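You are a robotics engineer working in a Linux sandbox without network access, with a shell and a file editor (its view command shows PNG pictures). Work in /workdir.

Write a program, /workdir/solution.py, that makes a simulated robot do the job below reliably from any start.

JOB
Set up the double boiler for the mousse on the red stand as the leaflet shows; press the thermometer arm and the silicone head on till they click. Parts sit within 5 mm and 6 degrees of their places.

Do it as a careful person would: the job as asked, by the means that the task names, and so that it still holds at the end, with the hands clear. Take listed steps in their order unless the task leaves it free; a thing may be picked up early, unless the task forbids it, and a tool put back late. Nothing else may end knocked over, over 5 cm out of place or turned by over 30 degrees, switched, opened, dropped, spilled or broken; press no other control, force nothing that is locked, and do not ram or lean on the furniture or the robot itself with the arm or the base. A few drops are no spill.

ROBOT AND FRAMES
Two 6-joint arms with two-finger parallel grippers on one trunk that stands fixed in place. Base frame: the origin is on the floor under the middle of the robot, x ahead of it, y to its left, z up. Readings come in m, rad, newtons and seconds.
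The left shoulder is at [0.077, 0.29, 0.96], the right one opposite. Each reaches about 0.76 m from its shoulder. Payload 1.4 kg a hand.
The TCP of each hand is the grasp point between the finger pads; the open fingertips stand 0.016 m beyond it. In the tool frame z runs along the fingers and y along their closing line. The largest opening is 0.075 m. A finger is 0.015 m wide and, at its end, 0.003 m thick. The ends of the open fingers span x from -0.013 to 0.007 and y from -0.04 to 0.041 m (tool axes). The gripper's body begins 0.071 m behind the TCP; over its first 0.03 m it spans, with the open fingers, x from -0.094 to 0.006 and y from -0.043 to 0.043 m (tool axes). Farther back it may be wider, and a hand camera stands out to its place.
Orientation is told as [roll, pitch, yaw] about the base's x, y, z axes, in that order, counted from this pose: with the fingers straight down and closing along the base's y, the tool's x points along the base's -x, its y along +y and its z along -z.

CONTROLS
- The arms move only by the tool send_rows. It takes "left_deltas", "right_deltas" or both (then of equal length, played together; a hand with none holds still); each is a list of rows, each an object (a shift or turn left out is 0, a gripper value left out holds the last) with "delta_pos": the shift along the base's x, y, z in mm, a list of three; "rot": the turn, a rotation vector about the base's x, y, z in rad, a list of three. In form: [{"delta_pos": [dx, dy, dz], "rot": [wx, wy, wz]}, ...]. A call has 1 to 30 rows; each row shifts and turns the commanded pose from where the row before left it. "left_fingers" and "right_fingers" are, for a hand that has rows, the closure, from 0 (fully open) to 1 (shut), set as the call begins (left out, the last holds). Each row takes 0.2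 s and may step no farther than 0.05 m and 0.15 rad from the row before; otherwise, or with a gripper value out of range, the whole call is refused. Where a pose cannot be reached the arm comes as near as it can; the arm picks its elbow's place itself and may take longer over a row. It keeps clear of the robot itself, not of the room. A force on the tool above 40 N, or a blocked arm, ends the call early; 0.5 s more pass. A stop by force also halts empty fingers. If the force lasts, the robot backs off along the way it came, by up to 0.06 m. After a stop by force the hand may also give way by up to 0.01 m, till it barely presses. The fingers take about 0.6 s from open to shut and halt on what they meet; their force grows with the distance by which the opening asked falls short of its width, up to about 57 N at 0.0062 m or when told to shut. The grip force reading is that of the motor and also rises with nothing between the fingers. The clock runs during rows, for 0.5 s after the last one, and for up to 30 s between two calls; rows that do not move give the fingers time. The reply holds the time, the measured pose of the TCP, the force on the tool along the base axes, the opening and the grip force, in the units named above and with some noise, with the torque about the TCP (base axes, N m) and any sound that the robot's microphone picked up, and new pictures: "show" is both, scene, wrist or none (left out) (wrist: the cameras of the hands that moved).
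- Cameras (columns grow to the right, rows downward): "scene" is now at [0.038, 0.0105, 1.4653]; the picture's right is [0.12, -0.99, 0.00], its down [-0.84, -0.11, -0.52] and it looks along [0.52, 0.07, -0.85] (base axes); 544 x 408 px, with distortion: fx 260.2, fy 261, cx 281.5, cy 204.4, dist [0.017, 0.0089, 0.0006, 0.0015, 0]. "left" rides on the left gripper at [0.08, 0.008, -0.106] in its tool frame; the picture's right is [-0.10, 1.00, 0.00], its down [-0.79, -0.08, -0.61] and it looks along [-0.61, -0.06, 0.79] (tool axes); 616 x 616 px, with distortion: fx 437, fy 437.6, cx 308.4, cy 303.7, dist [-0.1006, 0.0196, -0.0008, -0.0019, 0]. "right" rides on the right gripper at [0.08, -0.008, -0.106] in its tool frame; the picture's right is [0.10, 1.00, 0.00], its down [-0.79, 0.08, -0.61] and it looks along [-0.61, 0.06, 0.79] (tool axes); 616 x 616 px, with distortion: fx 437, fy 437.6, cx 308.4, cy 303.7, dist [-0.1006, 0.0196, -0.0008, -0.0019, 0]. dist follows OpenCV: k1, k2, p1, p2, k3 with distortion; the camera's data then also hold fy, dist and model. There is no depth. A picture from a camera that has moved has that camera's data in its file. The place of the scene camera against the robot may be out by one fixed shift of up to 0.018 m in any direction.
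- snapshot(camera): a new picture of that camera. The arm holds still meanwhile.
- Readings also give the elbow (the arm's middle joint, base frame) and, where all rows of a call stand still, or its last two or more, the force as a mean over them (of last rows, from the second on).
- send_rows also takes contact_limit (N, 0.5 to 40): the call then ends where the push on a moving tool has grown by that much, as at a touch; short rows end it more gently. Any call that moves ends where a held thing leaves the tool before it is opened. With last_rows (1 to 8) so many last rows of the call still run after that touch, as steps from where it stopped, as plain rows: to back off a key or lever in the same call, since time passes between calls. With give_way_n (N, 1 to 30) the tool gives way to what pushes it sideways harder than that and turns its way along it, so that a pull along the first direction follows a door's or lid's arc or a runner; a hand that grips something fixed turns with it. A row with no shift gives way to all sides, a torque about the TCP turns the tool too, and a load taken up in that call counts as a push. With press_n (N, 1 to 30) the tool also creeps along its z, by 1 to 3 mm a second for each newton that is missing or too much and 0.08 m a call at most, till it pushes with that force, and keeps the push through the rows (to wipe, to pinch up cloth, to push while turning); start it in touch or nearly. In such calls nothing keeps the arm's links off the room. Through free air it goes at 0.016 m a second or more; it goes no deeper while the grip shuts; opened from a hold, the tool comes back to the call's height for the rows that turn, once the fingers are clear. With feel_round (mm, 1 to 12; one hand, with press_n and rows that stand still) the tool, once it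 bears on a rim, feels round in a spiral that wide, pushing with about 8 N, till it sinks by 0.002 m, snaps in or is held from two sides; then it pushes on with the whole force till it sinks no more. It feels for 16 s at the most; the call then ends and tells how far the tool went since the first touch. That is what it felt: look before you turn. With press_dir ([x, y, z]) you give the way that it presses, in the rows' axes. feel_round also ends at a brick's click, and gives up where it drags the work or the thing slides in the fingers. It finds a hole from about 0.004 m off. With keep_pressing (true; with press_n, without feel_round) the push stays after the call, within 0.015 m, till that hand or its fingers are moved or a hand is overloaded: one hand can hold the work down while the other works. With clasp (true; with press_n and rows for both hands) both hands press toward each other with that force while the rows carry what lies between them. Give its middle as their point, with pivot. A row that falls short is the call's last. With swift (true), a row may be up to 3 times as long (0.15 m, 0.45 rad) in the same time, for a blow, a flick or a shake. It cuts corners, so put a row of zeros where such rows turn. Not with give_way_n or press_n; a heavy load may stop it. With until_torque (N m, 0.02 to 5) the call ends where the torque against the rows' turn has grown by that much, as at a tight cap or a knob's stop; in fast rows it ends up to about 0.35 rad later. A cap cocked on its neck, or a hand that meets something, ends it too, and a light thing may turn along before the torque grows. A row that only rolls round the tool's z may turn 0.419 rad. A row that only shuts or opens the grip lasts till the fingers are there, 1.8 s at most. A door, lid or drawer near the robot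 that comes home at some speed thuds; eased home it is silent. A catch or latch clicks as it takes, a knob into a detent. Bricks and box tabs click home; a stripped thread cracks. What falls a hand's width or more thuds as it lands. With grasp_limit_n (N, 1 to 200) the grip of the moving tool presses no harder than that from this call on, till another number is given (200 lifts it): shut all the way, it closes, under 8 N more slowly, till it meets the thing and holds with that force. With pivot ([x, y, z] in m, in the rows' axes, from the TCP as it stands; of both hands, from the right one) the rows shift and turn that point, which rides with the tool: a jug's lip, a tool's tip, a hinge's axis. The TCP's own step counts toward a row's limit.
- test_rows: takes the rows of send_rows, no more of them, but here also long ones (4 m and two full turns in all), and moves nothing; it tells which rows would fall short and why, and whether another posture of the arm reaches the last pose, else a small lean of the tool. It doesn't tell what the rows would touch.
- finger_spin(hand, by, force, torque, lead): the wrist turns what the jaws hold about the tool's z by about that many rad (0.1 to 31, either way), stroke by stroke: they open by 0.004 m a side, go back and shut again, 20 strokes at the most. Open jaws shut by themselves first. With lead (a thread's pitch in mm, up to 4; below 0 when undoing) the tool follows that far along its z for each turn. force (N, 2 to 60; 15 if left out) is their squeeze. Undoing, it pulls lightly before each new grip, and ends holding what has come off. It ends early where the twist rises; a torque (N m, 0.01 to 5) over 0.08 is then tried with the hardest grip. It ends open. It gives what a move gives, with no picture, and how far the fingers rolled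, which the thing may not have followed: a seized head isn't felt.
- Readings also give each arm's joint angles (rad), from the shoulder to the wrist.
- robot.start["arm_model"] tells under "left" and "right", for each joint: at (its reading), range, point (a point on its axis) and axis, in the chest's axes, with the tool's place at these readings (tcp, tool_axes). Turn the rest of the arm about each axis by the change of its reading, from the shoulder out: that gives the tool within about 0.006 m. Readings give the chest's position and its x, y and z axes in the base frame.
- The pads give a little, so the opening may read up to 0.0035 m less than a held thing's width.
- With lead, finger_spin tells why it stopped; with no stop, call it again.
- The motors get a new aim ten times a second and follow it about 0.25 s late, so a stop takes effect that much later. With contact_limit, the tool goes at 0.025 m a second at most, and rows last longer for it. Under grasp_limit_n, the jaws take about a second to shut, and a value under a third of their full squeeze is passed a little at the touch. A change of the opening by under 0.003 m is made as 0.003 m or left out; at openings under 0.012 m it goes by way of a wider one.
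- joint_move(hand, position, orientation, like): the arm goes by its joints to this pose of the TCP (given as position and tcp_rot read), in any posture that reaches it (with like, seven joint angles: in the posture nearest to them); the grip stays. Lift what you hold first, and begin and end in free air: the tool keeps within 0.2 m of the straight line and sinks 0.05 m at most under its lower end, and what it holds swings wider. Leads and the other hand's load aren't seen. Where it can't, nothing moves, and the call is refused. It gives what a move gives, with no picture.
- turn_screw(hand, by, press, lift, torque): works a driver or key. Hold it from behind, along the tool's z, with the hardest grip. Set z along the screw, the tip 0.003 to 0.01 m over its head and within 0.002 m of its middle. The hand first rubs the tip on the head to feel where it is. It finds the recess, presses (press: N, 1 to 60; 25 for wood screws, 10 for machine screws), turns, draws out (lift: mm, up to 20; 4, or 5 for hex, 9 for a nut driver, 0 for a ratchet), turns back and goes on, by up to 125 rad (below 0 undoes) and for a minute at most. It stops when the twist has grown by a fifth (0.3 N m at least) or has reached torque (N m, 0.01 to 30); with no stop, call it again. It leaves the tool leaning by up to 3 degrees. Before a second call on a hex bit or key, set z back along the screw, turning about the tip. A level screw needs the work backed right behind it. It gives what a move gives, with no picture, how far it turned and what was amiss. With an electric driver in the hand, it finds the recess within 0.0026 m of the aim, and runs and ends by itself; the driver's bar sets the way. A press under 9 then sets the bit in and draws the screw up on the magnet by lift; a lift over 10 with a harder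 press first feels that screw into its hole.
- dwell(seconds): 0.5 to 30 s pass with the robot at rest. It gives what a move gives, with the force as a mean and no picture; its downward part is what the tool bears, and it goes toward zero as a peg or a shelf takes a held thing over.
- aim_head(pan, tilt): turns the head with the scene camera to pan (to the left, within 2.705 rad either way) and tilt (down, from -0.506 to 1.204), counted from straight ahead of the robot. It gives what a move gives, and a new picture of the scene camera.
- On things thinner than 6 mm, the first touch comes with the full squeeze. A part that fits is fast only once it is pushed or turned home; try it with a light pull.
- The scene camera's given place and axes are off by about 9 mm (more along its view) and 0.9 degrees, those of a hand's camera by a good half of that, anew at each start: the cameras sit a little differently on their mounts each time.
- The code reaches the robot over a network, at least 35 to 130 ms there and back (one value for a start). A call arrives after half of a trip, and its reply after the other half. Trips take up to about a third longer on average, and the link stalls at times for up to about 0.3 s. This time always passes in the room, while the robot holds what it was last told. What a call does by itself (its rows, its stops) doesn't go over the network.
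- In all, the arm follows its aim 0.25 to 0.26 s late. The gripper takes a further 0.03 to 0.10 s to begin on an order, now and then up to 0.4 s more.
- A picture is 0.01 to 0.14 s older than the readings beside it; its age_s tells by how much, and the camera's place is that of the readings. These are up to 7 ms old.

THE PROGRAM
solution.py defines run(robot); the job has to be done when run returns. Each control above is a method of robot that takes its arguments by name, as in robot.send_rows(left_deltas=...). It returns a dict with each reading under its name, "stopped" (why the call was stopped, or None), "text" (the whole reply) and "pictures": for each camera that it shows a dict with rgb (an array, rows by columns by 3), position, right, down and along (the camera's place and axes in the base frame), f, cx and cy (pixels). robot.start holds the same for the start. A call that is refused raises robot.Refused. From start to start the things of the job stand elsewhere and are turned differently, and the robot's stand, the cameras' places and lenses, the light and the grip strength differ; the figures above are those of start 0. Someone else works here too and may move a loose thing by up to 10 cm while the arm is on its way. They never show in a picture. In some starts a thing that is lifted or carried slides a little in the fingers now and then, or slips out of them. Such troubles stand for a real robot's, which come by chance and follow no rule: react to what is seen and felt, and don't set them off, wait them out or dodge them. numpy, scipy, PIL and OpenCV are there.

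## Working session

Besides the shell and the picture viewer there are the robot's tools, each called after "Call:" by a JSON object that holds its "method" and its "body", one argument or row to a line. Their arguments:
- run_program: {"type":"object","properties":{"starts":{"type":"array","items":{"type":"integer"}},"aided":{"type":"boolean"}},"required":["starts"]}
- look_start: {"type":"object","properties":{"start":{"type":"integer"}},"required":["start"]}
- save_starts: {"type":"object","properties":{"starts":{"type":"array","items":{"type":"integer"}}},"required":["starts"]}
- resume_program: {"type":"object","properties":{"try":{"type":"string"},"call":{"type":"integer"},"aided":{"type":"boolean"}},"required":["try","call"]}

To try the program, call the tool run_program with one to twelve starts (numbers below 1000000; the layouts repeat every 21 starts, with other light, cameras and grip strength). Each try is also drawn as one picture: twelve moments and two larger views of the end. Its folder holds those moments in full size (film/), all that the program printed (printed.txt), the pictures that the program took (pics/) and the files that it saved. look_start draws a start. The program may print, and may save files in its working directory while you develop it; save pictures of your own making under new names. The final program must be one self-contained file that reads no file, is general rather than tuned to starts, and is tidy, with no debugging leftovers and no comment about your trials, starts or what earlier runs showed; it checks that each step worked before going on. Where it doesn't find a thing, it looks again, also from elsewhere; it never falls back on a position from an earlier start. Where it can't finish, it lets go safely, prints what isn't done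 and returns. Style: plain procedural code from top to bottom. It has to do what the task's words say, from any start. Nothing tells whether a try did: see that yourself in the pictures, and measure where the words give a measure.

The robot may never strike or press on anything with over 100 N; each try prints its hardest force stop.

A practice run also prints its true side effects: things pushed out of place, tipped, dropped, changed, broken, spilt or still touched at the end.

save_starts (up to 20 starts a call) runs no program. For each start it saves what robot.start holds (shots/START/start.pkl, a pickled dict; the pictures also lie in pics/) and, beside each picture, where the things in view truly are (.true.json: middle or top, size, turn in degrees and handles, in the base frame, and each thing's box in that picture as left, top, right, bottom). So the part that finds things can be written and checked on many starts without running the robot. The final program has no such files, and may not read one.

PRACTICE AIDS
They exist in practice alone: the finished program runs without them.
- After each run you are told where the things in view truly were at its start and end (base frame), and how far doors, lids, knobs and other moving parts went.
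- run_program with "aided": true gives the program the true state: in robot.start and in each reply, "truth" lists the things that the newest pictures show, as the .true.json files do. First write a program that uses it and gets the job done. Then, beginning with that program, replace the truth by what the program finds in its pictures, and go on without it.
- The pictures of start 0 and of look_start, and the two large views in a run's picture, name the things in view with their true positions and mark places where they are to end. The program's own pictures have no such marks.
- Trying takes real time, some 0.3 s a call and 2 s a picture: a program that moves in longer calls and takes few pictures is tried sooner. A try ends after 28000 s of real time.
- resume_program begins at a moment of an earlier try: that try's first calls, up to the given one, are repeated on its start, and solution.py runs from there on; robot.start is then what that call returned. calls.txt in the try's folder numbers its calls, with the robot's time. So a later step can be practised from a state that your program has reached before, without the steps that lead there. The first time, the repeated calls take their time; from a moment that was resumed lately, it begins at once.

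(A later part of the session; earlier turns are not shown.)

```bash
cd /workdir && cat src/30_state* src/80_skills*
```

```text
# ---------------------------------------------------------------- what is known, and how well

# An arm's 30 entries in the filter: per joint its zero, its chance error, its give under load
# and its backlash; then the shift of its camera on the mount.
ZERO, CHANCE, GIVE, BACKLASH, MOUNT = np.arange(30).reshape(5, 6)
CHANCE_SPREAD = np.array([1.0, 1.2, 1.5, 2, 2, 2]) / 1000
ARM_USUAL = np.r_[np.zeros(12), 0, 4, 4, 0, 0, 0, 2.5, 1, 0.3, 0.3, 1.2, 1.2, np.zeros(6)] / 1000
ARM_SPREAD = np.r_[17, 32, 38, 42, 22, 42, 1000 * CHANCE_SPREAD, 0.1, 3, 4, 15, 10, 10,
                   0.7, 0.7, 0.8, 1, 0.8, 0.8, 3, 3, 5.5, 6, 6, 6] / 1000
SCENE = np.arange(60, 66)
SCENE_SPREAD = np.array([8, 8, 12, 12, 12, 12]) / 1000


def new_world(robot):
    kinds = catalogue()
    w = SimpleNamespace(robot=robot, rng=np.random.default_rng(0), steps=leaflet_steps(), arms={}, things={},
                        clutter=0.15, left_limit=0.42, greys={"scene": [], "left": [], "right": []}, heard="", mishaps=[])
    for i, hand in enumerate(SIDE):
        q = joints_for(hand, read_tool(robot.start, hand))
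        mount = inverse(read_tool(robot.start, hand)) @ read_camera(robot.start["pictures"][hand])
        w.arms[hand] = SimpleNamespace(at=30 * i, q=q, aim=q, slack=np.zeros(6), bias=np.zeros(6),
                                       friction=FRICTION.copy(), mount=mount, width=OPEN, held=None, bound=[])
    for i, name in enumerate(kinds):
        w.things[name] = SimpleNamespace(name=name, kind=kinds[name], at=66 + 6 * i + np.arange(6),
                                         pose=None, hand=None, on_stand=False, missed=False, lost=False, merits=[], heading=X,
                                         seen=0, handled=False, clicked=False, pushed=False, puts=0)
    w.x = np.r_[ARM_USUAL, ARM_USUAL, np.zeros(6 + 6 * len(kinds))]
    w.P = np.diag(np.r_[ARM_SPREAD, ARM_SPREAD, SCENE_SPREAD, np.ones(6 * len(kinds))] ** 2)
    take_readings(w, robot.start)
    return w


def read_tool(reply, hand):
    R = Rotation.from_euler("xyz", reply[hand + "_tcp_rot"]).as_matrix()
    return frame(reply[hand + "_position"], R @ np.diag([-1.0, 1, -1]))


def read_camera(shot):
    return frame(shot["position"], Rotation.from_matrix(np.c_[shot["right"], shot["down"], shot["along"]]).as_matrix())


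def take_readings(w, reply):
    """Notes where the arms have got to; the farther an arm went, the more its chance errors are new."""
    w.heard += str(reply.get("heard", ""))
    for hand, arm in w.arms.items():
        q = joints_for(hand, read_tool(reply, hand))
        moved = np.maximum(np.abs(q - arm.q) - 0.001, 0)
        kept = np.exp(-np.minimum(moved / 0.03, 0.15) - np.linalg.norm(moved) / 0.6)
        i = arm.at + CHANCE
        w.x[i] *= kept
        w.P[i] *= kept[:, None]
        w.P[:, i] *= kept
        w.P[i, i] += (1 - kept ** 2) * CHANCE_SPREAD ** 2
        arm.slack = np.clip(arm.slack + (q - arm.q) / 0.003, -1, 1)
        arm.q, arm.width = q, reply[hand + "_width"]
    return reply


def send(w, rows, **options):
    """Plays rows for one or both hands. After a stop the motors aim at where the arm has got to."""
    reply = take_readings(w, w.robot.send_rows(**{hand + "_deltas": rows[hand] for hand in rows}, **options))
    reply["whole"] = not reply["stopped"] and "out of reach" not in reply["text"]
    for hand in rows:
        if not reply["whole"]:
            w.arms[hand].aim = w.arms[hand].q
        if not reply["whole"] and not reply["stopped"]:
            with suppress(w.robot.Refused):
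                w.robot.joint_move(hand=hand, position=reply[hand + "_position"], orientation=reply[hand + "_tcp_rot"],
                                   like=reply[hand + "_joint angles"])
    return reply


def weight_torque(hand, q):
    points, axes, T = joint_frames(hand, q)
    middles = np.vstack([(points[1:4] + points[2:5]) / 2, points[4], apply(T, [-0.04, 0, -0.09])])
    levers = np.einsum("jlk,jk->jl", middles - points[:, None], np.cross(axes, UP))
    return 9.81 * np.triu(levers, -1) @ LINK_MASS


def joint_error(w, hand, q, slack):
    x = w.x[w.arms[hand].at:]
    return x[ZERO] + x[CHANCE] + x[GIVE] * weight_torque(hand, q) - x[BACKLASH] * slack


def true_joints(w, hand):
    arm = w.arms[hand]
    return arm.q + joint_error(w, hand, arm.q, arm.slack)


def tool_pose(w, hand):
    return forward(hand, true_joints(w, hand))


def tool_sway(w, hand):
    """How the tool moves with each entry of the filter."""
    arm = w.arms[hand]
    J = jacobian(hand, true_joints(w, hand), np.zeros(3))
    sway = np.zeros((6, len(w.x)))
    sway[:, arm.at:arm.at + 24] = np.hstack([J, J, J * weight_torque(hand, arm.q), -J * arm.slack])
    return sway


def camera_mount(w, hand):
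    return w.arms[hand].mount @ twist(w.x[w.arms[hand].at + MOUNT])


def camera_pose(w, pic):
    if pic.camera == "scene":
        return pic.told @ twist(w.x[SCENE])
    return tool_pose(w, pic.camera) @ camera_mount(w, pic.camera)


def camera_sway(w, pic):
    on_hand = pic.camera in SIDE
    sway = tool_sway(w, pic.camera) if on_hand else np.zeros((6, len(w.x)))
    sway[:, w.arms[pic.camera].at + MOUNT if on_hand else SCENE] = adjoint(camera_pose(w, pic))
    return sway


def pose_of(w, thing):
    """A thing's frame in the room. It is kept against the tool that holds it or the stand that bears it."""
    if thing.hand:
        return tool_pose(w, thing.hand) @ thing.pose
    return w.things["stand"].pose @ thing.pose if thing.on_stand else thing.pose


def middle_of(w, thing):
    return apply(pose_of(w, thing), thing.kind.middle)


def thing_sway(w, thing):
    sway = tool_sway(w, thing.hand) if thing.hand else np.zeros((6, len(w.x)))
    for moved in [thing] + [w.things["stand"]] * thing.on_stand:
        sway[:, moved.at] = adjoint(pose_of(w, moved))
    return sway


def known(w):
    return [thing for thing in w.things.values()
            if thing.pose is not None and not (thing.on_stand and w.things["stand"].pose is None)]


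def doubt(T, about, axes, spread):
    """The covariance of a frame that may shift along the axes and turn round them about a point."""
    A = adjoint(inverse(T) @ frame(about, axes))
    return A @ np.diag(np.square(spread)) @ A.T


def set_pose(w, thing, T, covariance, hand=None):
    thing.pose, thing.hand = T, hand
    thing.on_stand = thing.missed = thing.lost = False
    if thing.name in w.steps and not hand:
        on_stand = inverse(w.things["stand"].pose) @ T
        if (np.abs(apply(on_stand, thing.kind.middle)[:2]) < [0.08, 0.165]).all():
            thing.pose, thing.on_stand = on_stand, True
    w.P[thing.at] = 0
    w.P[:, thing.at] = 0
    loosen(w, thing, covariance)


def loosen(w, thing, covariance):
    w.P[np.ix_(thing.at, thing.at)] += covariance


def correct(w, A, covariance, change, information):
    """The filter's step for a fit that moved a frame by `change`; A ties that frame to the entries."""
    PA = w.P @ A.T
    w.x += PA @ np.linalg.solve(covariance, change)
    w.P -= PA @ information @ np.linalg.solve(np.eye(6) + covariance @ information, PA.T)
    w.P = (w.P + w.P.T) / 2
    for thing in known(w):
        thing.pose = thing.pose @ twist(w.x[thing.at])
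    w.x[SCENE[-1] + 1:] = 0


def goal_of(w, thing):
    base, T = w.steps[thing.name]
    return pose_of(w, w.things[base]) @ T


def place_error(w, thing):
    """Shift of a part's middle and its turn, against its place."""
    T = inverse(goal_of(w, thing)) @ pose_of(w, thing)
    turn = min((untwist(same)[3:] for same in T @ alike(thing)), key=np.linalg.norm)
    return np.r_[apply(T, thing.kind.middle) - thing.kind.middle, turn * [1, 1, thing.kind.turns < 10]]


def is_near(w, thing, aside, height, turn):
    error = place_error(w, thing)
    return np.linalg.norm(error[:2]) < aside and abs(error[2]) < height and np.linalg.norm(error[3:]) < turn


def sits(w, thing):
    """Whether a part is within 5 mm and 6 degrees of its place; with room to spare, unless it was put there often."""
    share = min(0.64 + 0.12 * thing.puts, 1)
    return is_near(w, thing, 0.005 * share, 0.005 * share, np.radians(6) * share) and thing.clicked == bool(thing.kind.pushes)


# ---------------------------------------------------------------- picking and placing

def opening(w, hand, thing, T, grip):
    """The opening that shares the free room fairly between the thing and its neighbours."""
    room, q = surroundings(w, hand, [thing.name], sink=0.015), within_range(w, hand, T)
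    widths = np.minimum(grip.width + np.array([0.006, 0.009, 0.012, 0.016, 0.02, 0.026]), OPEN)
    return float(max(widths, key=lambda b: min((b - grip.width) / 2, 1.5 * clearance(room, hand, q, tool_balls(hand, b)))))


def way_out(w, hand, T, width):
    """The direction in which the open hand comes clear best from a grip."""
    room, balls = surroundings(w, hand, sink=0.008), tool_balls(hand, width)

    def crowding(way):
        postures = [within_range(w, hand, shifted(T, d * way)) for d in (0.01, 0.02, HOVER, 0.05)]
        return sum(np.exp(-clearance(room, hand, q, balls) / 0.006) for q in postures)

    return min([UP, unit(UP - T[:3, 2]), -T[:3, 2]], key=crowding)


def work_fingers(w, hand, width, force):
    """Opens or shuts the fingers at rest; False if that was stopped."""
    return send(w, {hand: [{"delta_pos": [0, 0, 0]}] * 6}, **closure(hand, width), grasp_limit_n=force)["whole"]


def ease(w, hand):
    """Takes all push off an arm."""
    drive(w, hand, [true_joints(w, hand)] * 2, carried=0)


def release(w, hand, thing, grip):
    """Opens the fingers and draws the hand clear."""
    arm = w.arms[hand]
    ease(w, hand)
    if arm.held:
        pose, arm.held = pose_of(w, thing), None
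        set_pose(w, thing, pose, doubt(pose, pose[:3, 3], np.eye(3), [0.002] * 3 + [0.03] * 3))
    T = tool_pose(w, hand)
    width = opening(w, hand, thing, T, grip)
    work_fingers(w, hand, width, 200)
    drive_freely(w, hand, line(w, hand, shifted(T, 0.05 * way_out(w, hand, T, width)), 0.005))


def pick(w, thing, move):
    """Goes over a thing, looks at it twice on the way down, and grips it."""
    hand, grip = move.hand, move.grip
    arm = w.arms[hand]
    park(w, OTHER[hand])
    planned = T = pose_of(w, thing) @ move.turn @ grip.tool
    width = opening(w, hand, thing, T, grip)
    way = way_out(w, hand, T, width)
    for height, fingers in [(0.09, OPEN), (HOVER, max(width, 0.04))]:
        travel(w, hand, over(w, hand, T, way, height, tool_balls(hand, fingers)), **closure(hand, fingers))
        watch(w, photograph(w, hand), thing)
        if thing.missed:
            raise Setback(f"the {thing.name} is not where it was")
        T = pose_of(w, thing) @ move.turn @ grip.tool
        if np.linalg.norm(untwist(inverse(planned) @ T) * [1, 1, 1, 0.06, 0.06, 0.06]) > 0.015:
            raise Setback(f"the {thing.name} lies differently")
    settle(w, hand, shifted(T, HOVER * way), FINGERTIP, 0.0015)
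    drive_freely(w, hand, line(w, hand, shifted(T, 0.003 * way), 0.005), **closure(hand, width))
    settle(w, hand, T, FINGERTIP, 0.001, 0.0008, tries=4)
    off = miss(w, hand, T, FINGERTIP)
    if off[2] > 0.002:
        ease(w, hand)
    shut = np.linalg.norm(off) < 0.006 and off[2] < 0.004 and work_fingers(w, hand, 0, thing.kind.squeeze)
    if not (shut and max(grip.width - 0.007, 0.0003) < arm.width < grip.width + 0.005):
        w.mishaps.append(T)
        release(w, hand, thing, grip)
        thing.missed = True
        raise Setback(f"the fingers did not get hold of the {thing.name}")
    off = untwist(inverse(tool_pose(w, hand)) @ T) * [1, 0, 1, 0, 1, 0]
    pose = twist(off) @ inverse(grip.tool)
    set_pose(w, thing, pose, doubt(pose, FINGERTIP, np.eye(3), [0.0015, 0.0007, 0.0015, 0.03, 0.03, 0.03]), hand)
    thing.handled = True
    arm.held, arm.grip, arm.hold_width, arm.origin = thing, grip, arm.width, T @ inverse(grip.tool)


def lift(w, thing):
    """Raises a thing straight up, out of whatever it stands in; looks how it sits in the fingers, and ahead."""
    hand, pose = thing.hand, pose_of(w, thing)
    stands_in = np.linalg.norm(place_error(w, thing)[:2]) < 0.02 or (thing.name == "thermometer" and pose[2, 2] > 0.9)
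    rise = 0.015 + max(thing.kind.lead * stands_in, 0.02)
    drive_freely(w, hand, line(w, hand, shifted(tool_pose(w, hand), rise * UP), 0.006))
    check_hold(w, hand)
    watch(w, photograph(w, hand), thing)
    watch(w, photograph(w, "scene"))
    check_fixtures(w)


def second_view(w, hand, point, directions, but):
    """Takes a hand to where it sees a point from the side, if it can from another side than it did before."""
    def liking(rays, q):
        return sum(2.5 * (unit(rays[:, :2]) @ unit(d[:2])) ** 2 for d in directions[-2:]) - 1.5 * rays[:, 2]

    for distance, slant in [((0.19, 0.26), (0.6, 1.25)), ((0.22, 0.4), (0.3, 1.4))]:
        q = viewpoints(w, hand, point, distance, slant, liking, but)[0]
        if q is not None:
            travel(w, hand, q, **closure(hand, OPEN))
            directions.append(point - (tool_pose(w, hand) @ camera_mount(w, hand))[:3, 3])
            return


def line_up(w, thing, turn, directions):
    """Brings a held thing just over its place, as seen from its own hand and from two sides by the other one.

    False if the stand is not where it was.
    """
    hand, kind = thing.hand, thing.kind
    stand, base, seen, misses = w.things["stand"], w.things[w.steps[thing.name][0]], 0, 0
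    for i in range(6):
        if i < 2 or not seen:
            point = apply(goal_of(w, thing), (kind.lead + 0.012) * UP)
            second_view(w, OTHER[hand], point, directions, [thing.name, "pot"])
        seen += watch(w, photograph(w, "left", "right"), base, thing) > 0 and max(stand.seen, base.seen) > 0
        check_hold(w, hand)
        if stand.missed:
            seen, misses = 0, misses + 1
            if misses == 2:
                return False
            continue
        T = raised(goal_of(w, thing) @ turn, kind.lead + (0.006 if seen else 0.02)) @ inverse(thing.pose)
        off = miss(w, hand, T, thing.pose[:3, 3])
        if i and seen and np.linalg.norm(off[:2]) < kind.play * (1 + i / 4) and off[2] < 0.005:
            break
        settle(w, hand, T, thing.pose[:3, 3], kind.play)
    if not seen:
        raise Setback(f"the {thing.name} is not seen over its place")
    return True


def sink(w, thing, place, height, push):
    """Lowers a held thing to a height over a place, leaning on it if it stays above; gives the height reached."""
    hand = thing.hand
    path = line(w, hand, raised(place, height) @ inverse(thing.pose), 0.004)
    drive(w, hand, path)
    if height == 0 or (pose_of(w, thing) - place)[2, 3] > height + 0.003:
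        drive(w, hand, path[-1:] * 3, push=np.linspace(push / 3, push, 3), carried=0.5)
    check_hold(w, hand)
    return (pose_of(w, thing) - place)[2, 3]


def press_home(w, hand, T):
    """Presses down and eases off again, a little harder each time, until a click is heard."""
    for force in (17, 21, 25, 29):
        if "snap" not in w.heard:
            stroke = force * np.array([0.3, 0.6, 0.8, 1, 1, 1, 1, 1, 0.7, 0.4, 0.1, 0])
            drive(w, hand, [within_range(w, hand, T)] * len(stroke), push=stroke, carried=0)
    return "snap" in w.heard


def push_on(w, thing):
    """Presses a part that sits loosely on its place home with the shut fingertips."""
    kind, thing.pushed, w.heard = thing.kind, True, ""
    choices = [(hand, len(kind.grips) + i) for hand in SIDE for i in range(len(kind.pushes))]
    ways = holds(w, work_rooms(w, thing)[0], thing, pose_of(w, thing), 0.02, choices, -0.002)
    if not ways:
        raise Setback(f"no finger reaches the {thing.name}")
    (hand, _), way = min(ways.items(), key=lambda item: item[1].cost)
    tip, on_thing = 0.015 * UP, inverse(pose_of(w, thing)) @ way.tool
    park(w, OTHER[hand])
    travel(w, hand, over(w, hand, way.tool, UP, 0.03, tool_balls(hand, 0)), **closure(hand, 0))
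    watch(w, photograph(w, hand), thing)
    T = pose_of(w, thing) @ on_thing
    settle(w, hand, raised(T, 0.008), tip, 0.001)
    drive(w, hand, line(w, hand, raised(T, -0.002), 0.003))
    thing.clicked = press_home(w, hand, raised(T, -0.002 - max(place_error(w, thing)[2], 0)))
    drive_freely(w, hand, line(w, hand, raised(T, 0.03)))
    thing.missed = True


def lay_down(w, thing, place):
    hand = thing.hand
    arm = w.arms[hand]
    travel(w, hand, over(w, hand, place @ inverse(thing.pose), UP, 0.025, moving_balls(w, hand)))
    watch(w, photograph(w, hand), thing)
    settle(w, hand, raised(place, 0.012) @ inverse(thing.pose), FINGERTIP, 0.002)
    sink(w, thing, place, 0, 1.5)
    release(w, hand, thing, arm.grip)
    thing.missed = thing.lost = abs(np.degrees(np.arccos(0.9999 * place[2, 2])) - thing.kind.rests[0]) > 20


def carry(w, thing, move):
    """Takes a held thing over its place; gives the turn about its z in which it goes in best."""
    hand = thing.hand
    way = ways_to_put(w, thing, choices=[move.choice]).get(move.choice)
    if not way:
        raise Setback(f"the place of the {thing.name} is out of reach in this grip")
    T = way.pose @ inverse(thing.pose)
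    travel(w, hand, over(w, hand, T, UP, thing.kind.lead + 0.025, moving_balls(w, hand)))
    w.arms[hand].bound = [within_range(w, hand, T)]
    return inverse(goal_of(w, thing)) @ way.pose


def enter(w, thing, move):
    """Carries a held thing to its place and starts it into it; gives its frame when it is home."""
    hand, lead, directions, turn = thing.hand, thing.kind.lead, [], None
    lift(w, thing)
    aside = true_joints(w, hand)
    for _ in range(4):
        if turn is None:
            turn = carry(w, thing, move)
        if line_up(w, thing, turn, directions):
            if sink(w, thing, goal_of(w, thing) @ turn, max(lead - 0.011, 0), 3) < max(lead - 0.005, 0.004):
                return goal_of(w, thing) @ turn
            drive(w, hand, line(w, hand, shifted(tool_pose(w, hand), 0.012 * UP), 0.004))
        else:
            turn, w.arms[hand].bound = None, []
            travel(w, hand, aside)
            check_fixtures(w)
    raise Setback(f"the {thing.name} does not go in")


def put_in(w, thing, move):
    """Puts a held thing in its place, presses it home if it has to click, lets go and looks at it."""
    hand, kind = thing.hand, thing.kind
    arm, w.heard = w.arms[hand], ""
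    place = enter(w, thing, move)
    if kind.lead > 0.01:
        sink(w, thing, place, 0, kind.press)
    if kind.pushes and np.linalg.norm(move.grip.centre[:2]) < 0.02:
        press_home(w, hand, place @ inverse(thing.pose))
    thing.clicked, thing.pushed = bool(kind.pushes) and "snap" in w.heard, False
    release(w, hand, thing, arm.grip)
    arm.bound = []
    thing.puts += 1
    beside = [other for other in known(w) if other.on_stand and other is not thing
              and (other.kind is kind or other.name == w.steps[thing.name][0])]
    thing.missed = watch(w, photograph(w, "left", "right"), *beside, thing) < 0.4 or not sits(w, thing)
```

```bash
cd /workdir && cat src/50_plan* src/60_motion*
```

```text
# ---------------------------------------------------------------- keeping clear

@lru_cache(maxsize=None)
def tool_balls(hand, width):
    """Balls (x, y, z, radius) that cover the gripper and its camera, in the tool's frame."""
    balls = [(92, 9 * SIDE[hand], -121, 23), (55, 0, -121, 9), (20, 0, -121, 9)]
    balls += [(-44, 0, z, 34) for z in (-115, -140, -166, -190)]
    balls += [(x, y, -85, 18) for x in (-81, -56, -32, -7) for y in (-35, -12, 12, 35)]
    roots = [(x, 12.5, -56, 10) for x in range(-77, 0, 12)] + [(x, 19, -48, 3.5) for x in range(-84, -30, 12)]
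    roots += [(-84, 6, -48, 3.5), (-72, 6, -48, 3.5)]
    balls += [(x, side * (500 * width + y), z, r) for x, y, z, r in roots for side in (1, -1)]
    for z in (14.3, 9, 2, -5, -13, -22, -32, -44):
        front, back, inner, outer = [np.interp(z, FINGER[:, 0], column) for column in FINGER.T[1:]]
        for share in np.linspace(0, 1, int((front - back) / 12) + 3):
            r = max(1.7, (outer - inner) / 2 * (1 - 0.5 * share))
            x = front - r + share * (back - front + 2 * r)
            balls += [(x, side * (500 * width + inner + r), z, r) for side in (1, -1)]
    return np.array(balls) / 1000


def load_balls(thing, in_tool):
    return np.c_[apply(in_tool, thing.kind.points), np.zeros(len(thing.kind.points))]


def moving_balls(w, hand):
    arm = w.arms[hand]
    balls = tool_balls(hand, arm.width)
    return np.vstack([balls, load_balls(arm.held, arm.held.pose)]) if arm.held else balls


def arm_balls(hand, q, on_tool):
    """Balls that cover the arm's links, followed by those on the tool, in the room."""
    (_, shoulder, elbow, wrist, centre, _), axes, T = joint_frames(hand, q)
    crook = elbow + rz(-SIDE[hand] * q[0]) @ ry(q[1] + q[2]) @ [-0.06, 0, 0.03]
    middles = np.vstack([np.linspace(shoulder, elbow, 6)[3:], np.linspace(crook, wrist, 6),
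                         centre + 0.062 * SIDE[hand] * axes[4], apply(T, on_tool[:, :3])])
    return np.c_[middles, np.r_[[0.05] * 3, [0.042] * 7, on_tool[:, 3]]]


def gather(solids):
    frames = np.array([T for T, _ in solids])
    return frames[:, :3, :3], frames[:, None, :3, 3], np.array([sizes for _, sizes in solids]).T[:, :, None]


def distances(room, points):
    """For each solid, how far each point is from it; below zero inside."""
    axes, middles, (half_x, half_y, half_z, corner, wall, padding) = room
    local = np.abs((points - middles) @ axes)
    x, y, z = local[..., 0] - half_x + corner, local[..., 1] - half_y + corner, local[..., 2] - half_z
    flat = np.sqrt(np.maximum(x, 0) ** 2 + np.maximum(y, 0) ** 2) + np.minimum(np.maximum(x, y), 0) - corner
    flat = np.maximum(flat, -flat - wall)
    d = np.sqrt(np.maximum(flat, 0) ** 2 + np.maximum(z, 0) ** 2) + np.minimum(np.maximum(flat, z), 0)
    return d - padding


def solids_of(w, things):
    return [(pose @ T, sizes) for thing in things for pose in [pose_of(w, thing)] for T, sizes in thing.kind.solids]


def ball_solids(balls, padding):
    return [(frame(ball[:3]), np.array([0, 0, 0, 0, 10, ball[3] + padding])) for ball in balls]


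def table_solid(rise=0.0):
    return box(2000, 3000, 0, 1000 * (TABLE + rise), 1100)


def surroundings(w, hand, skip=(), sink=0.0):
    """All that a hand has to keep clear of. Flat supports count as lower by `sink`: fingertips work close to them.

    The hands stay over the stretch that the things take up, since the room to the left of it is not surveyed.
    """
    solids = solids_of(w, [thing for thing in known(w) if thing.hand != hand and thing.name not in skip])
    solids.append(table_solid(w.clutter))
    solids = [(shifted(T, -sink * UP) if min(sizes[:2]) > 0.028 and sizes[4] > 1 else T, sizes) for T, sizes in solids]
    limit = 1000 * w.left_limit
    solids += [box(520, 840, 0, 900, -100), drum(60, 0, 1600), drum(55, 0, 1010, 60, 300), drum(55, 0, 1010, 60, -300),
               box(3000, 200, 0, 2000, 0, limit + 100), box(500, 200, 900, 1080, 0, limit + 50)]
    other = OTHER[hand]
    for q in [true_joints(w, other)] + w.arms[other].bound:
        solids += ball_solids(arm_balls(other, q, tool_balls(other, OPEN)[:7]), 0.015)
        T, sizes = box(125, 140, -110, 28, -44)
        solids.append((forward(other, q) @ T, sizes))
    return gather(solids)


def gaps(room, hand, q, on_tool):
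    balls = arm_balls(hand, q, on_tool)
    return (distances(room, balls[:, :3]) - balls[:, 3]).min(1)


def clearance(room, hand, q, on_tool):
    return gaps(room, hand, q, on_tool).min()


def joint_range(w, hand):
    """The joints' ranges in true angles."""
    error = w.x[w.arms[hand].at + ZERO] + [0, 0.02, 0.02, 0, 0, 0]
    return LOWEST + np.where(np.arange(6) == 2, np.maximum(error, 0), error), HIGHEST + error


def strain(w, hand, q):
    """A cost that grows toward the ends of the joints' ranges and is endless beyond them."""
    lowest, highest = joint_range(w, hand)
    spare = np.minimum(q - lowest, highest - q)
    cost = np.exp(-np.maximum(spare, 0) / [0.1, 0.1, 0.25, 0.08, 0.2, 0.08]) @ [2, 2, 4, 2, 2, 2]
    return np.where(spare.min(-1) > 0, cost, np.inf)


def within_range(w, hand, T):
    """Joint angles that bring the TCP to a frame's place; where the ranges forbid its turn, the tool leans."""
    lowest, highest = joint_range(w, hand)
    exact = joints_for(hand, T)
    q = np.clip(exact, lowest, highest)
    weights = np.array([1, 1, 1, 0.03, 0.03, 0.03])
    for _ in range(0 if np.array_equal(q, exact) else 8):
        now = forward(hand, q)
        error = np.r_[T[:3, 3] - now[:3, 3], untwist(T @ inverse(now))[3:]] * weights
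        J = jacobian(hand, q) * weights[:, None] * ((q > lowest) & (q < highest))
        q = np.clip(q + np.linalg.solve(J.T @ J + 1e-3 * np.eye(6), J.T @ error), lowest, highest)
    return q


def over(w, hand, T, way, height, balls):
    """A posture that has the tool off a frame by a height, or by less if that is out of reach or too close."""
    room = surroundings(w, hand)
    while True:
        q = within_range(w, hand, shifted(T, height * way))
        height -= 0.01
        if height < HOVER or w.arms[hand].held or clearance(room, hand, q, balls) > 0.012:
            return q


def route(w, hand, goal):
    """Joint angles, one set a row, that lead to the goal round all that is known; slow where the way is narrow."""
    arm = w.arms[hand]
    room, balls, start = surroundings(w, hand), moving_balls(w, hand), true_joints(w, hand)
    ends = np.array([forward(hand, q)[:3, 3] for q in (start, goal)])
    end_gaps = np.array([gaps(room, hand, q, balls) for q in (start, goal)]) - 0.003
    level = arm.held.pose[:3, 2] if arm.held and arm.held.kind.vessel else None
    tilt = 0 if level is None else 0.15 + max(np.arccos(min(forward(hand, q)[2, :3] @ level, 1)) for q in (start, goal))

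    def gap_at(q, margin):
        T, gap = forward(hand, q), gaps(room, hand, q, balls)
        need = (end_gaps + 8 * margin * np.linalg.norm(T[:3, 3] - ends, axis=1, keepdims=True)).min(0)
        clear = (gap >= np.minimum(need, margin)).all()
        return gap.min() if clear and (level is None or T[2, :3] @ level > np.cos(tilt)) else None

    def leg(a, b, margin):
        rows, share = [], 0.0
        while share < 1:
            q = a + share * (b - a)
            gap = gap_at(q, margin)
            if gap is None:
                return None
            ahead = arm_balls(hand, q + 0.001 * (b - a), balls) - arm_balls(hand, q, balls)
            speed = 1000 * np.linalg.norm(ahead, axis=1).max()
            spin = np.linalg.norm(jacobian(hand, q)[3:] @ (b - a))
            share += 1 / max(speed / np.clip(0.6 * gap, 0.012, 0.045), spin / 0.13, np.abs(b - a).max() / 0.16, 1)
            rows.append(a + min(share, 1) * (b - a))
        return rows

    for margin, count, wild in [(0.03, 0, 0), (0.03, 40, 0), (0.025, 80, 0.4), (0.02, 120, 1), (0.012, 200, 1)]:
        nodes = [start, goal]
        for i in range(count):
            q = start + [0, 1, w.rng.random()][i % 3] * (goal - start)
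            T = forward(hand, q + i % 2 * wild * w.rng.normal(0, [0, 0, 0, 0.4, 0.3, 0.7]))
            if level is not None:
                T = turned(T, turn_onto(T[:3, :3] @ level, UP), T[:3, 3])
            aside = w.rng.normal([-0.02, 0], 0.06) * min(i // 6 / 5, 1.5)
            q = within_range(w, hand, shifted(T, [*aside, w.rng.uniform(0.02, 0.2 + 0.15 * wild)]))
            if gap_at(q, margin) is not None:
                nodes.append(q)
        nodes = np.array(nodes)
        lengths = np.linalg.norm((nodes[:, None] - nodes) * [1, 1, 1, 0.6, 0.5, 0.4], axis=2) + 0.05
        legs = {}
        while len(legs) < 250:
            before = dijkstra(lengths, indices=0, return_predecessors=True)[1]
            if before[1] < 0:
                break
            pairs = [(before[1], 1)]
            while pairs[0][0]:
                pairs.insert(0, (before[pairs[0][0]], pairs[0][0]))
            for a, b in pairs:
                if (a, b) not in legs:
                    legs[a, b] = leg(nodes[a], nodes[b], margin)
                if legs[a, b] is None:
                    lengths[a, b] = lengths[b, a] = 0
                    break
            else:
                return sum([legs[pair] for pair in pairs], [])
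    raise Setback(f"no free way for the {hand} hand")


# ---------------------------------------------------------------- choosing a grip

HOVER = 0.035


def alike(thing):
    """The turns about its z that leave a thing looking the same."""
    return np.array([frame(R=rz(2 * np.pi * i / thing.kind.turns)) for i in range(thing.kind.turns)])


def raised(frames, by):
    frames = frames.copy()
    frames[..., 2, 3] += by
    return frames


def work_rooms(w, thing, later=False):
    """What each hand has to keep clear of when it handles a thing: now, or when the steps before it are done."""
    view = SimpleNamespace(**vars(w))
    view.things = {name: SimpleNamespace(**vars(other)) for name, other in w.things.items()}
    view.arms = {hand: SimpleNamespace(**{**vars(arm), "q": parked(hand)}) for hand, arm in w.arms.items()}
    for name in list(w.steps)[:list(w.steps).index(thing.name) if later else 0]:
        view.things[name].pose, view.things[name].on_stand = goal_of(view, view.things[name]), False
    return {hand: surroundings(view, hand, [thing.name], sink=0.008) for hand in SIDE}, goal_of(view, thing)


def parked(hand):
    return joints_for(hand, frame([0.36, 0.31 * SIDE[hand], 1.06], ry(np.pi - 0.6)))


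def holds(w, rooms, thing, pose, rise, choices, least=0.002):
    """For each choice of hand and grip, the best way to have the thing so at a pose. What has gone wrong costs more."""
    poses = pose @ alike(thing)
    found = {}
    for hand, i in choices:
        grip = (thing.kind.grips + thing.kind.pushes)[i]
        tools = poses @ grip.tool
        q = joints_for(hand, tools)
        costs = np.maximum(strain(w, hand, q), strain(w, hand, joints_for(hand, raised(tools, rise))))
        costs += 0.1 * q[:, 5] ** 2 + 0.3 * (q[:, 4] - np.pi / 2) ** 2 + 6 * tools[:, 2, 1] ** 2
        costs += sum(10 * np.exp(-(((tools - T) * [2, 2, 2, 40]) ** 2).sum((1, 2))) for T in w.mishaps)
        best = 1e3
        for k in np.argsort(costs):
            if costs[k] >= best:
                break
            gap = clearance(rooms[hand], hand, q[k], tool_balls(hand, grip.width + 0.008))
            cost = costs[k] + 10 * np.exp(-gap / 0.004)
            if gap > least and cost < best:
                best = cost
                found[hand, i] = SimpleNamespace(cost=cost + grip.cost / 2, pose=poses[k], tool=tools[k])
    return found


def cheapest(first, second):
    """The choice of hand and grip that serves best at both ends, and its cost."""
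    costs = {choice: first[choice].cost + second[choice].cost for choice in first if choice in second}
    choice = min(costs, key=costs.get, default=None)
    return choice, costs.get(choice, np.inf)


def lying(kind, rest, yaw, x, y, floor=TABLE):
    """The frame of a thing that lies on a level floor with its middle over x, y."""
    R = rz(yaw) @ ry(np.radians(rest))
    middle = R @ kind.middle
    return frame([x - middle[0], y - middle[1], floor - (kind.edges[:, :3] @ R[2]).min()], R)


def free_poses(w, thing, rest, count):
    """Poses in which a thing could be laid down: where it was first found, or on bare table between the others."""
    others = gather(solids_of(w, [other for other in known(w) if other is not thing]))
    lay_so = abs(np.degrees(np.arccos(0.9999 * thing.first[2, 2])) - rest) < 10
    poses = [thing.first] if lay_so and distances(others, apply(thing.first, thing.kind.points)).min() > -0.003 else []
    for _ in range(30 * count):
        pose = lying(thing.kind, rest, w.rng.uniform(-np.pi, np.pi), w.rng.uniform(0.25, 0.65), w.rng.uniform(-0.4, 0.45))
        points = apply(pose, thing.kind.points)
        inside = (points[:, :2] @ w.table[:, :2].T + w.table[:, 2]).max() < 0
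        if inside and distances(others, points * [1, 1, 0] + TABLE * UP).min() > 0.01:
            poses.append(pose)
            if len(poses) == count:
                break
    return poses


def all_choices(thing):
    return [(hand, i) for hand in SIDE for i in range(len(thing.kind.grips))]


def least_cost(ways):
    return min([way.cost for way in ways.values()], default=100)


def ways_to_pick(w, thing, later=False):
    rooms, pose, choices = work_rooms(w, thing, later)[0], pose_of(w, thing), all_choices(thing)
    return holds(w, rooms, thing, pose, 0.015, choices) or holds(w, rooms, thing, pose, 0, choices, -0.004)


def ways_to_put(w, thing, later=False, choices=None):
    (rooms, goal), choices = work_rooms(w, thing, later), choices or all_choices(thing)
    return (holds(w, rooms, thing, goal, thing.kind.lead + 0.01, choices)
            or holds(w, rooms, thing, goal, thing.kind.lead, choices, -0.005))


def choose_move(w, thing, early=False):
    """Hand, grip and the thing's frames at both ends: to its place if one grip serves, else to a stop on the way.

    An early move always ends at a stop. A thing that lies upside down is turned over stop by stop.
    """
    rooms, later = work_rooms(w, thing)[0], work_rooms(w, thing, early)[0]
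    picks, puts = ways_to_pick(w, thing), ways_to_put(w, thing, early)
    if not picks or not puts:
        raise Setback(f"no grip reaches the {thing.name}" + (" in its place" if picks else ""))
    choice, best = cheapest(picks, {} if early else puts)
    end, final, detour = puts.get(choice), True, 3
    if best > detour + 3 + least_cost(picks) + least_cost(puts):
        for rank, rest in enumerate(thing.kind.stops):
            downs = -ry(np.radians(rest))[2] @ alike(thing)[:, :3, :3]
            upright = [(downs @ grip.tool[:3, 2]).max() > 0.6 for grip in thing.kind.grips]
            ranked = [sorted([c for c in ways if upright[c[1]]], key=lambda c: ways[c].cost)
                      for ways in (picks, {} if rank else puts)]
            for pose in free_poses(w, thing, rest, 300 if ranked[0] and best > 40 * rank else 0):
                tried = [set(ways[:3] + [ways[i] for i in w.rng.permutation(len(ways))[:6]]) for ways in ranked]
                stops = holds(w, rooms, thing, pose, 0.015, tried[0])
                first, cost = cheapest(picks, stops)
                cost += 4 * np.linalg.norm(pose[:2, 3] - middle_of(w, thing)[:2])
                if cost + detour < best:
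                    onward = cheapest(holds(w, later, thing, pose, 0.03, tried[1], 0.006), puts)[1]
                    cost += detour + min(onward, 40 * (rank + 1))
                    if cost < best:
                        choice, best, end, final = first, cost, stops[first], False
    if choice is None:
        raise Setback(f"no way to bring the {thing.name} to its place")
    return SimpleNamespace(choice=choice, hand=choice[0], grip=thing.kind.grips[choice[1]], final=final, cost=best,
                           stop=end.pose, turn=inverse(pose_of(w, thing)) @ picks[choice].pose)


def order_chunks(w):
    """Fills the chunks' places in the order that leaves the fingers the most room."""
    names = [name for name in w.steps if name.startswith("chunk")]

    def cost(places):
        w.steps.update(zip(names, places))
        return sum(least_cost(ways_to_put(w, w.things[name], True)) ** 2 for name in names)

    w.steps.update(zip(names, min(permutations([w.steps[name] for name in names]), key=cost)))


# ---------------------------------------------------------------- moving the soft arms

def load_lead(w, hand, q, push, carried):
    """How far the motors' aim must lie off a posture to carry the held thing and to push down by `push` newtons."""
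    arm, T = w.arms[hand], forward(hand, q)
    if not arm.held:
        return -push * jacobian(hand, q, apply(T, 0.015 * UP))[2] / STIFFNESS
    middle, foot = apply(T @ arm.held.pose, [arm.held.kind.middle, np.zeros(3)])
    weight = 9.81 * arm.held.kind.mass * carried
    return (weight * jacobian(hand, q, middle)[2] - push * jacobian(hand, q, foot)[2]) / STIFFNESS


def drive(w, hand, path, push=0.0, carried=1.0, **options):
    """Takes an arm through true joint angles, each joint led by what its friction asks. False if it was stopped."""
    arm = w.arms[hand]
    last, way, slack, aims = true_joints(w, hand), np.zeros(6), arm.slack, [arm.aim]
    free_run = np.maximum(0.003 - w.x[arm.at + BACKLASH], 0.001)
    for q, force in zip(path, np.broadcast_to(push, len(path))):
        way = np.clip(way + (q - last) / 0.0022, -1, 1)
        slack = np.clip(slack + (q - last) / free_run, -1, 1)
        lead = load_lead(w, hand, q, force, carried)
        lead += arm.bias + (np.clip(lead, -arm.friction, arm.friction) if force > 5 else arm.friction * way)
        aim = np.clip(q - joint_error(w, hand, q, slack) + lead, LOWEST - [0, 0, 0.12, 0.045, 0.05, 0.05], HIGHEST + 0.04)
        step = untwist(inverse(forward(hand, aims[-1])) @ forward(hand, aim))
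        pieces = int(max(np.linalg.norm(step[:3]) / 0.047, np.linalg.norm(step[3:]) / 0.143)) + 1
        aims += list(np.linspace(aims[-1], aim, pieces + 1)[1:])
        last = q
    frames = [forward(hand, aim) for aim in aims]
    rows = [{"delta_pos": (1000 * (b - a)[:3, 3]).tolist(), "rot": untwist(b @ inverse(a))[3:].tolist()}
            for a, b in zip(frames, frames[1:])]
    for i in range(0, len(rows), 30):
        if not send(w, {hand: rows[i:i + 30]}, **options)["whole"]:
            return False
    arm.aim, arm.way = aims[-1], way
    return True


def drive_freely(w, hand, path, **options):
    """A move through free air; where it ends tells how the joints' friction is hereabouts."""
    arm = w.arms[hand]
    if not drive(w, hand, path + path[-1:], **options):
        return False
    short = np.clip(path[-1] - true_joints(w, hand), -0.03, 0.03)
    arm.bias = np.clip(arm.bias + 0.35 * short, -MOST_BIAS, MOST_BIAS)
    arm.friction = np.clip(arm.friction + 0.2 * short * arm.way, 0.6 * FRICTION, 2 * FRICTION)
    return True


def line(w, hand, T, step=0.008):
    """Joint angles along the straight way to a tool frame."""
    now = tool_pose(w, hand)
    change = untwist(inverse(now) @ T)
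    count = int(max(np.linalg.norm(change[:3]) / step, np.linalg.norm(change[3:]) / (8 * step))) + 1
    return [within_range(w, hand, now @ twist(change * (i + 1) / count)) for i in range(count)]


def miss(w, hand, T, point):
    """How far a point of the tool is from where the frame T would have it."""
    return apply(tool_pose(w, hand), point) - apply(T, point)


def settle(w, hand, T, point, play, height=0.002, tries=8):
    """Nudges the tool toward a frame until a point on it is within `play` of its place sideways."""
    arm, goal = w.arms[hand], within_range(w, hand, T)
    before = arm.bias, arm.friction
    for i in range(tries):
        off = miss(w, hand, T, point)
        turn = np.linalg.norm(untwist(inverse(forward(hand, goal)) @ tool_pose(w, hand))[3:])
        if max(np.linalg.norm(off[:2]) / play, abs(off[2]) / height, turn / (0.01 + 5 * play)) < 1 + i / tries:
            return True
        if not drive_freely(w, hand, line(w, hand, T)):
            break
    arm.bias, arm.friction = before
    return np.linalg.norm(miss(w, hand, T, point)) < 3 * play + 0.001


def closure(hand, width):
    return {hand + "_fingers": float(np.clip(1 - width / OPEN, 0, 1))}


def check_hold(w, hand):
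    arm = w.arms[hand]
    if arm.held and arm.width < min(arm.grip.width - 0.002, 0.6 * arm.hold_width):
        thing, arm.held = arm.held, None
        set_pose(w, thing, pose_of(w, thing), 0)
        thing.missed = thing.lost = True
        raise Setback(f"the {thing.name} slipped out of the fingers")


def travel(w, hand, goal, **options):
    """Takes an arm to a posture round all obstacles; the other arm makes room first if it has to."""
    other = OTHER[hand]
    far_off = np.abs(true_joints(w, other) - parked(other)).max() > 0.2
    for _ in range(3):
        try:
            path = route(w, hand, goal)
        except Setback:
            if not far_off or w.arms[other].held:
                raise
            far_off = False
            drive_freely(w, other, route(w, other, parked(other)))
            continue
        arrived = drive_freely(w, hand, path, **options)
        check_hold(w, hand)
        if arrived:
            return
    raise Setback(f"the {hand} arm was stopped on its way")


def park(w, hand):
    if np.abs(true_joints(w, hand) - parked(hand)).max() > 0.2 and not w.arms[hand].held:
        travel(w, hand, parked(hand))


def viewpoints(w, hand, point, distance, slant, liking=None, but=()):
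    """The best posture from which a hand's camera has a free view of a point, and its cost.

    distance and slant (from straight above) are ranges; liking adds a cost by direction and posture.
    """
    count = 2500
    around, slant = w.rng.uniform(-np.pi, np.pi, count), w.rng.uniform(*slant, count)
    turns = Rotation.from_euler("ZYZ", np.c_[around, np.pi - slant, w.rng.uniform(-np.pi, np.pi, count)]).as_matrix()
    rays, cameras = turns[:, :, 2], np.tile(np.eye(4), (count, 1, 1))
    cameras[:, :3, :3] = turns @ rx(-0.3)
    cameras[:, :3, 3] = point - rays * w.rng.uniform(*distance, (count, 1))
    q = joints_for(hand, cameras @ inverse(camera_mount(w, hand)))
    costs = strain(w, hand, q) + 0.4 * np.linalg.norm(q - true_joints(w, hand), axis=1)
    costs += liking(rays, q) if liking else 0
    room, other = surroundings(w, hand), OTHER[hand]
    sight = gather(solids_of(w, [thing for thing in known(w) if not thing.kind.glass and thing.name not in but])
                   + ball_solids(arm_balls(other, true_joints(w, other), tool_balls(other, w.arms[other].width)), 0))
    for k in np.argsort(costs)[:400]:
        if np.isfinite(costs[k]) and clearance(room, hand, q[k], tool_balls(hand, OPEN)) > 0.035:
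            way = np.linspace(point - 0.03 * rays[k], cameras[k, :3, 3], 40)
            if w.clutter or distances(sight, way).min() > 0.004:
                return q[k], costs[k]
    return None, np.inf


def look(w, hands, point, distance, slant, **options):
    """Takes the best placed of the hands to where it sees a point, and gives its picture (None if there is none)."""
    views = {hand: viewpoints(w, hand, point, distance, slant, **options) for hand in hands if not w.arms[hand].held}
    hand = min(views, key=lambda h: views[h][1])
    if views[hand][0] is None:
        return None
    travel(w, hand, views[hand][0], **closure(hand, OPEN))
    return photograph(w, hand)[0]
```

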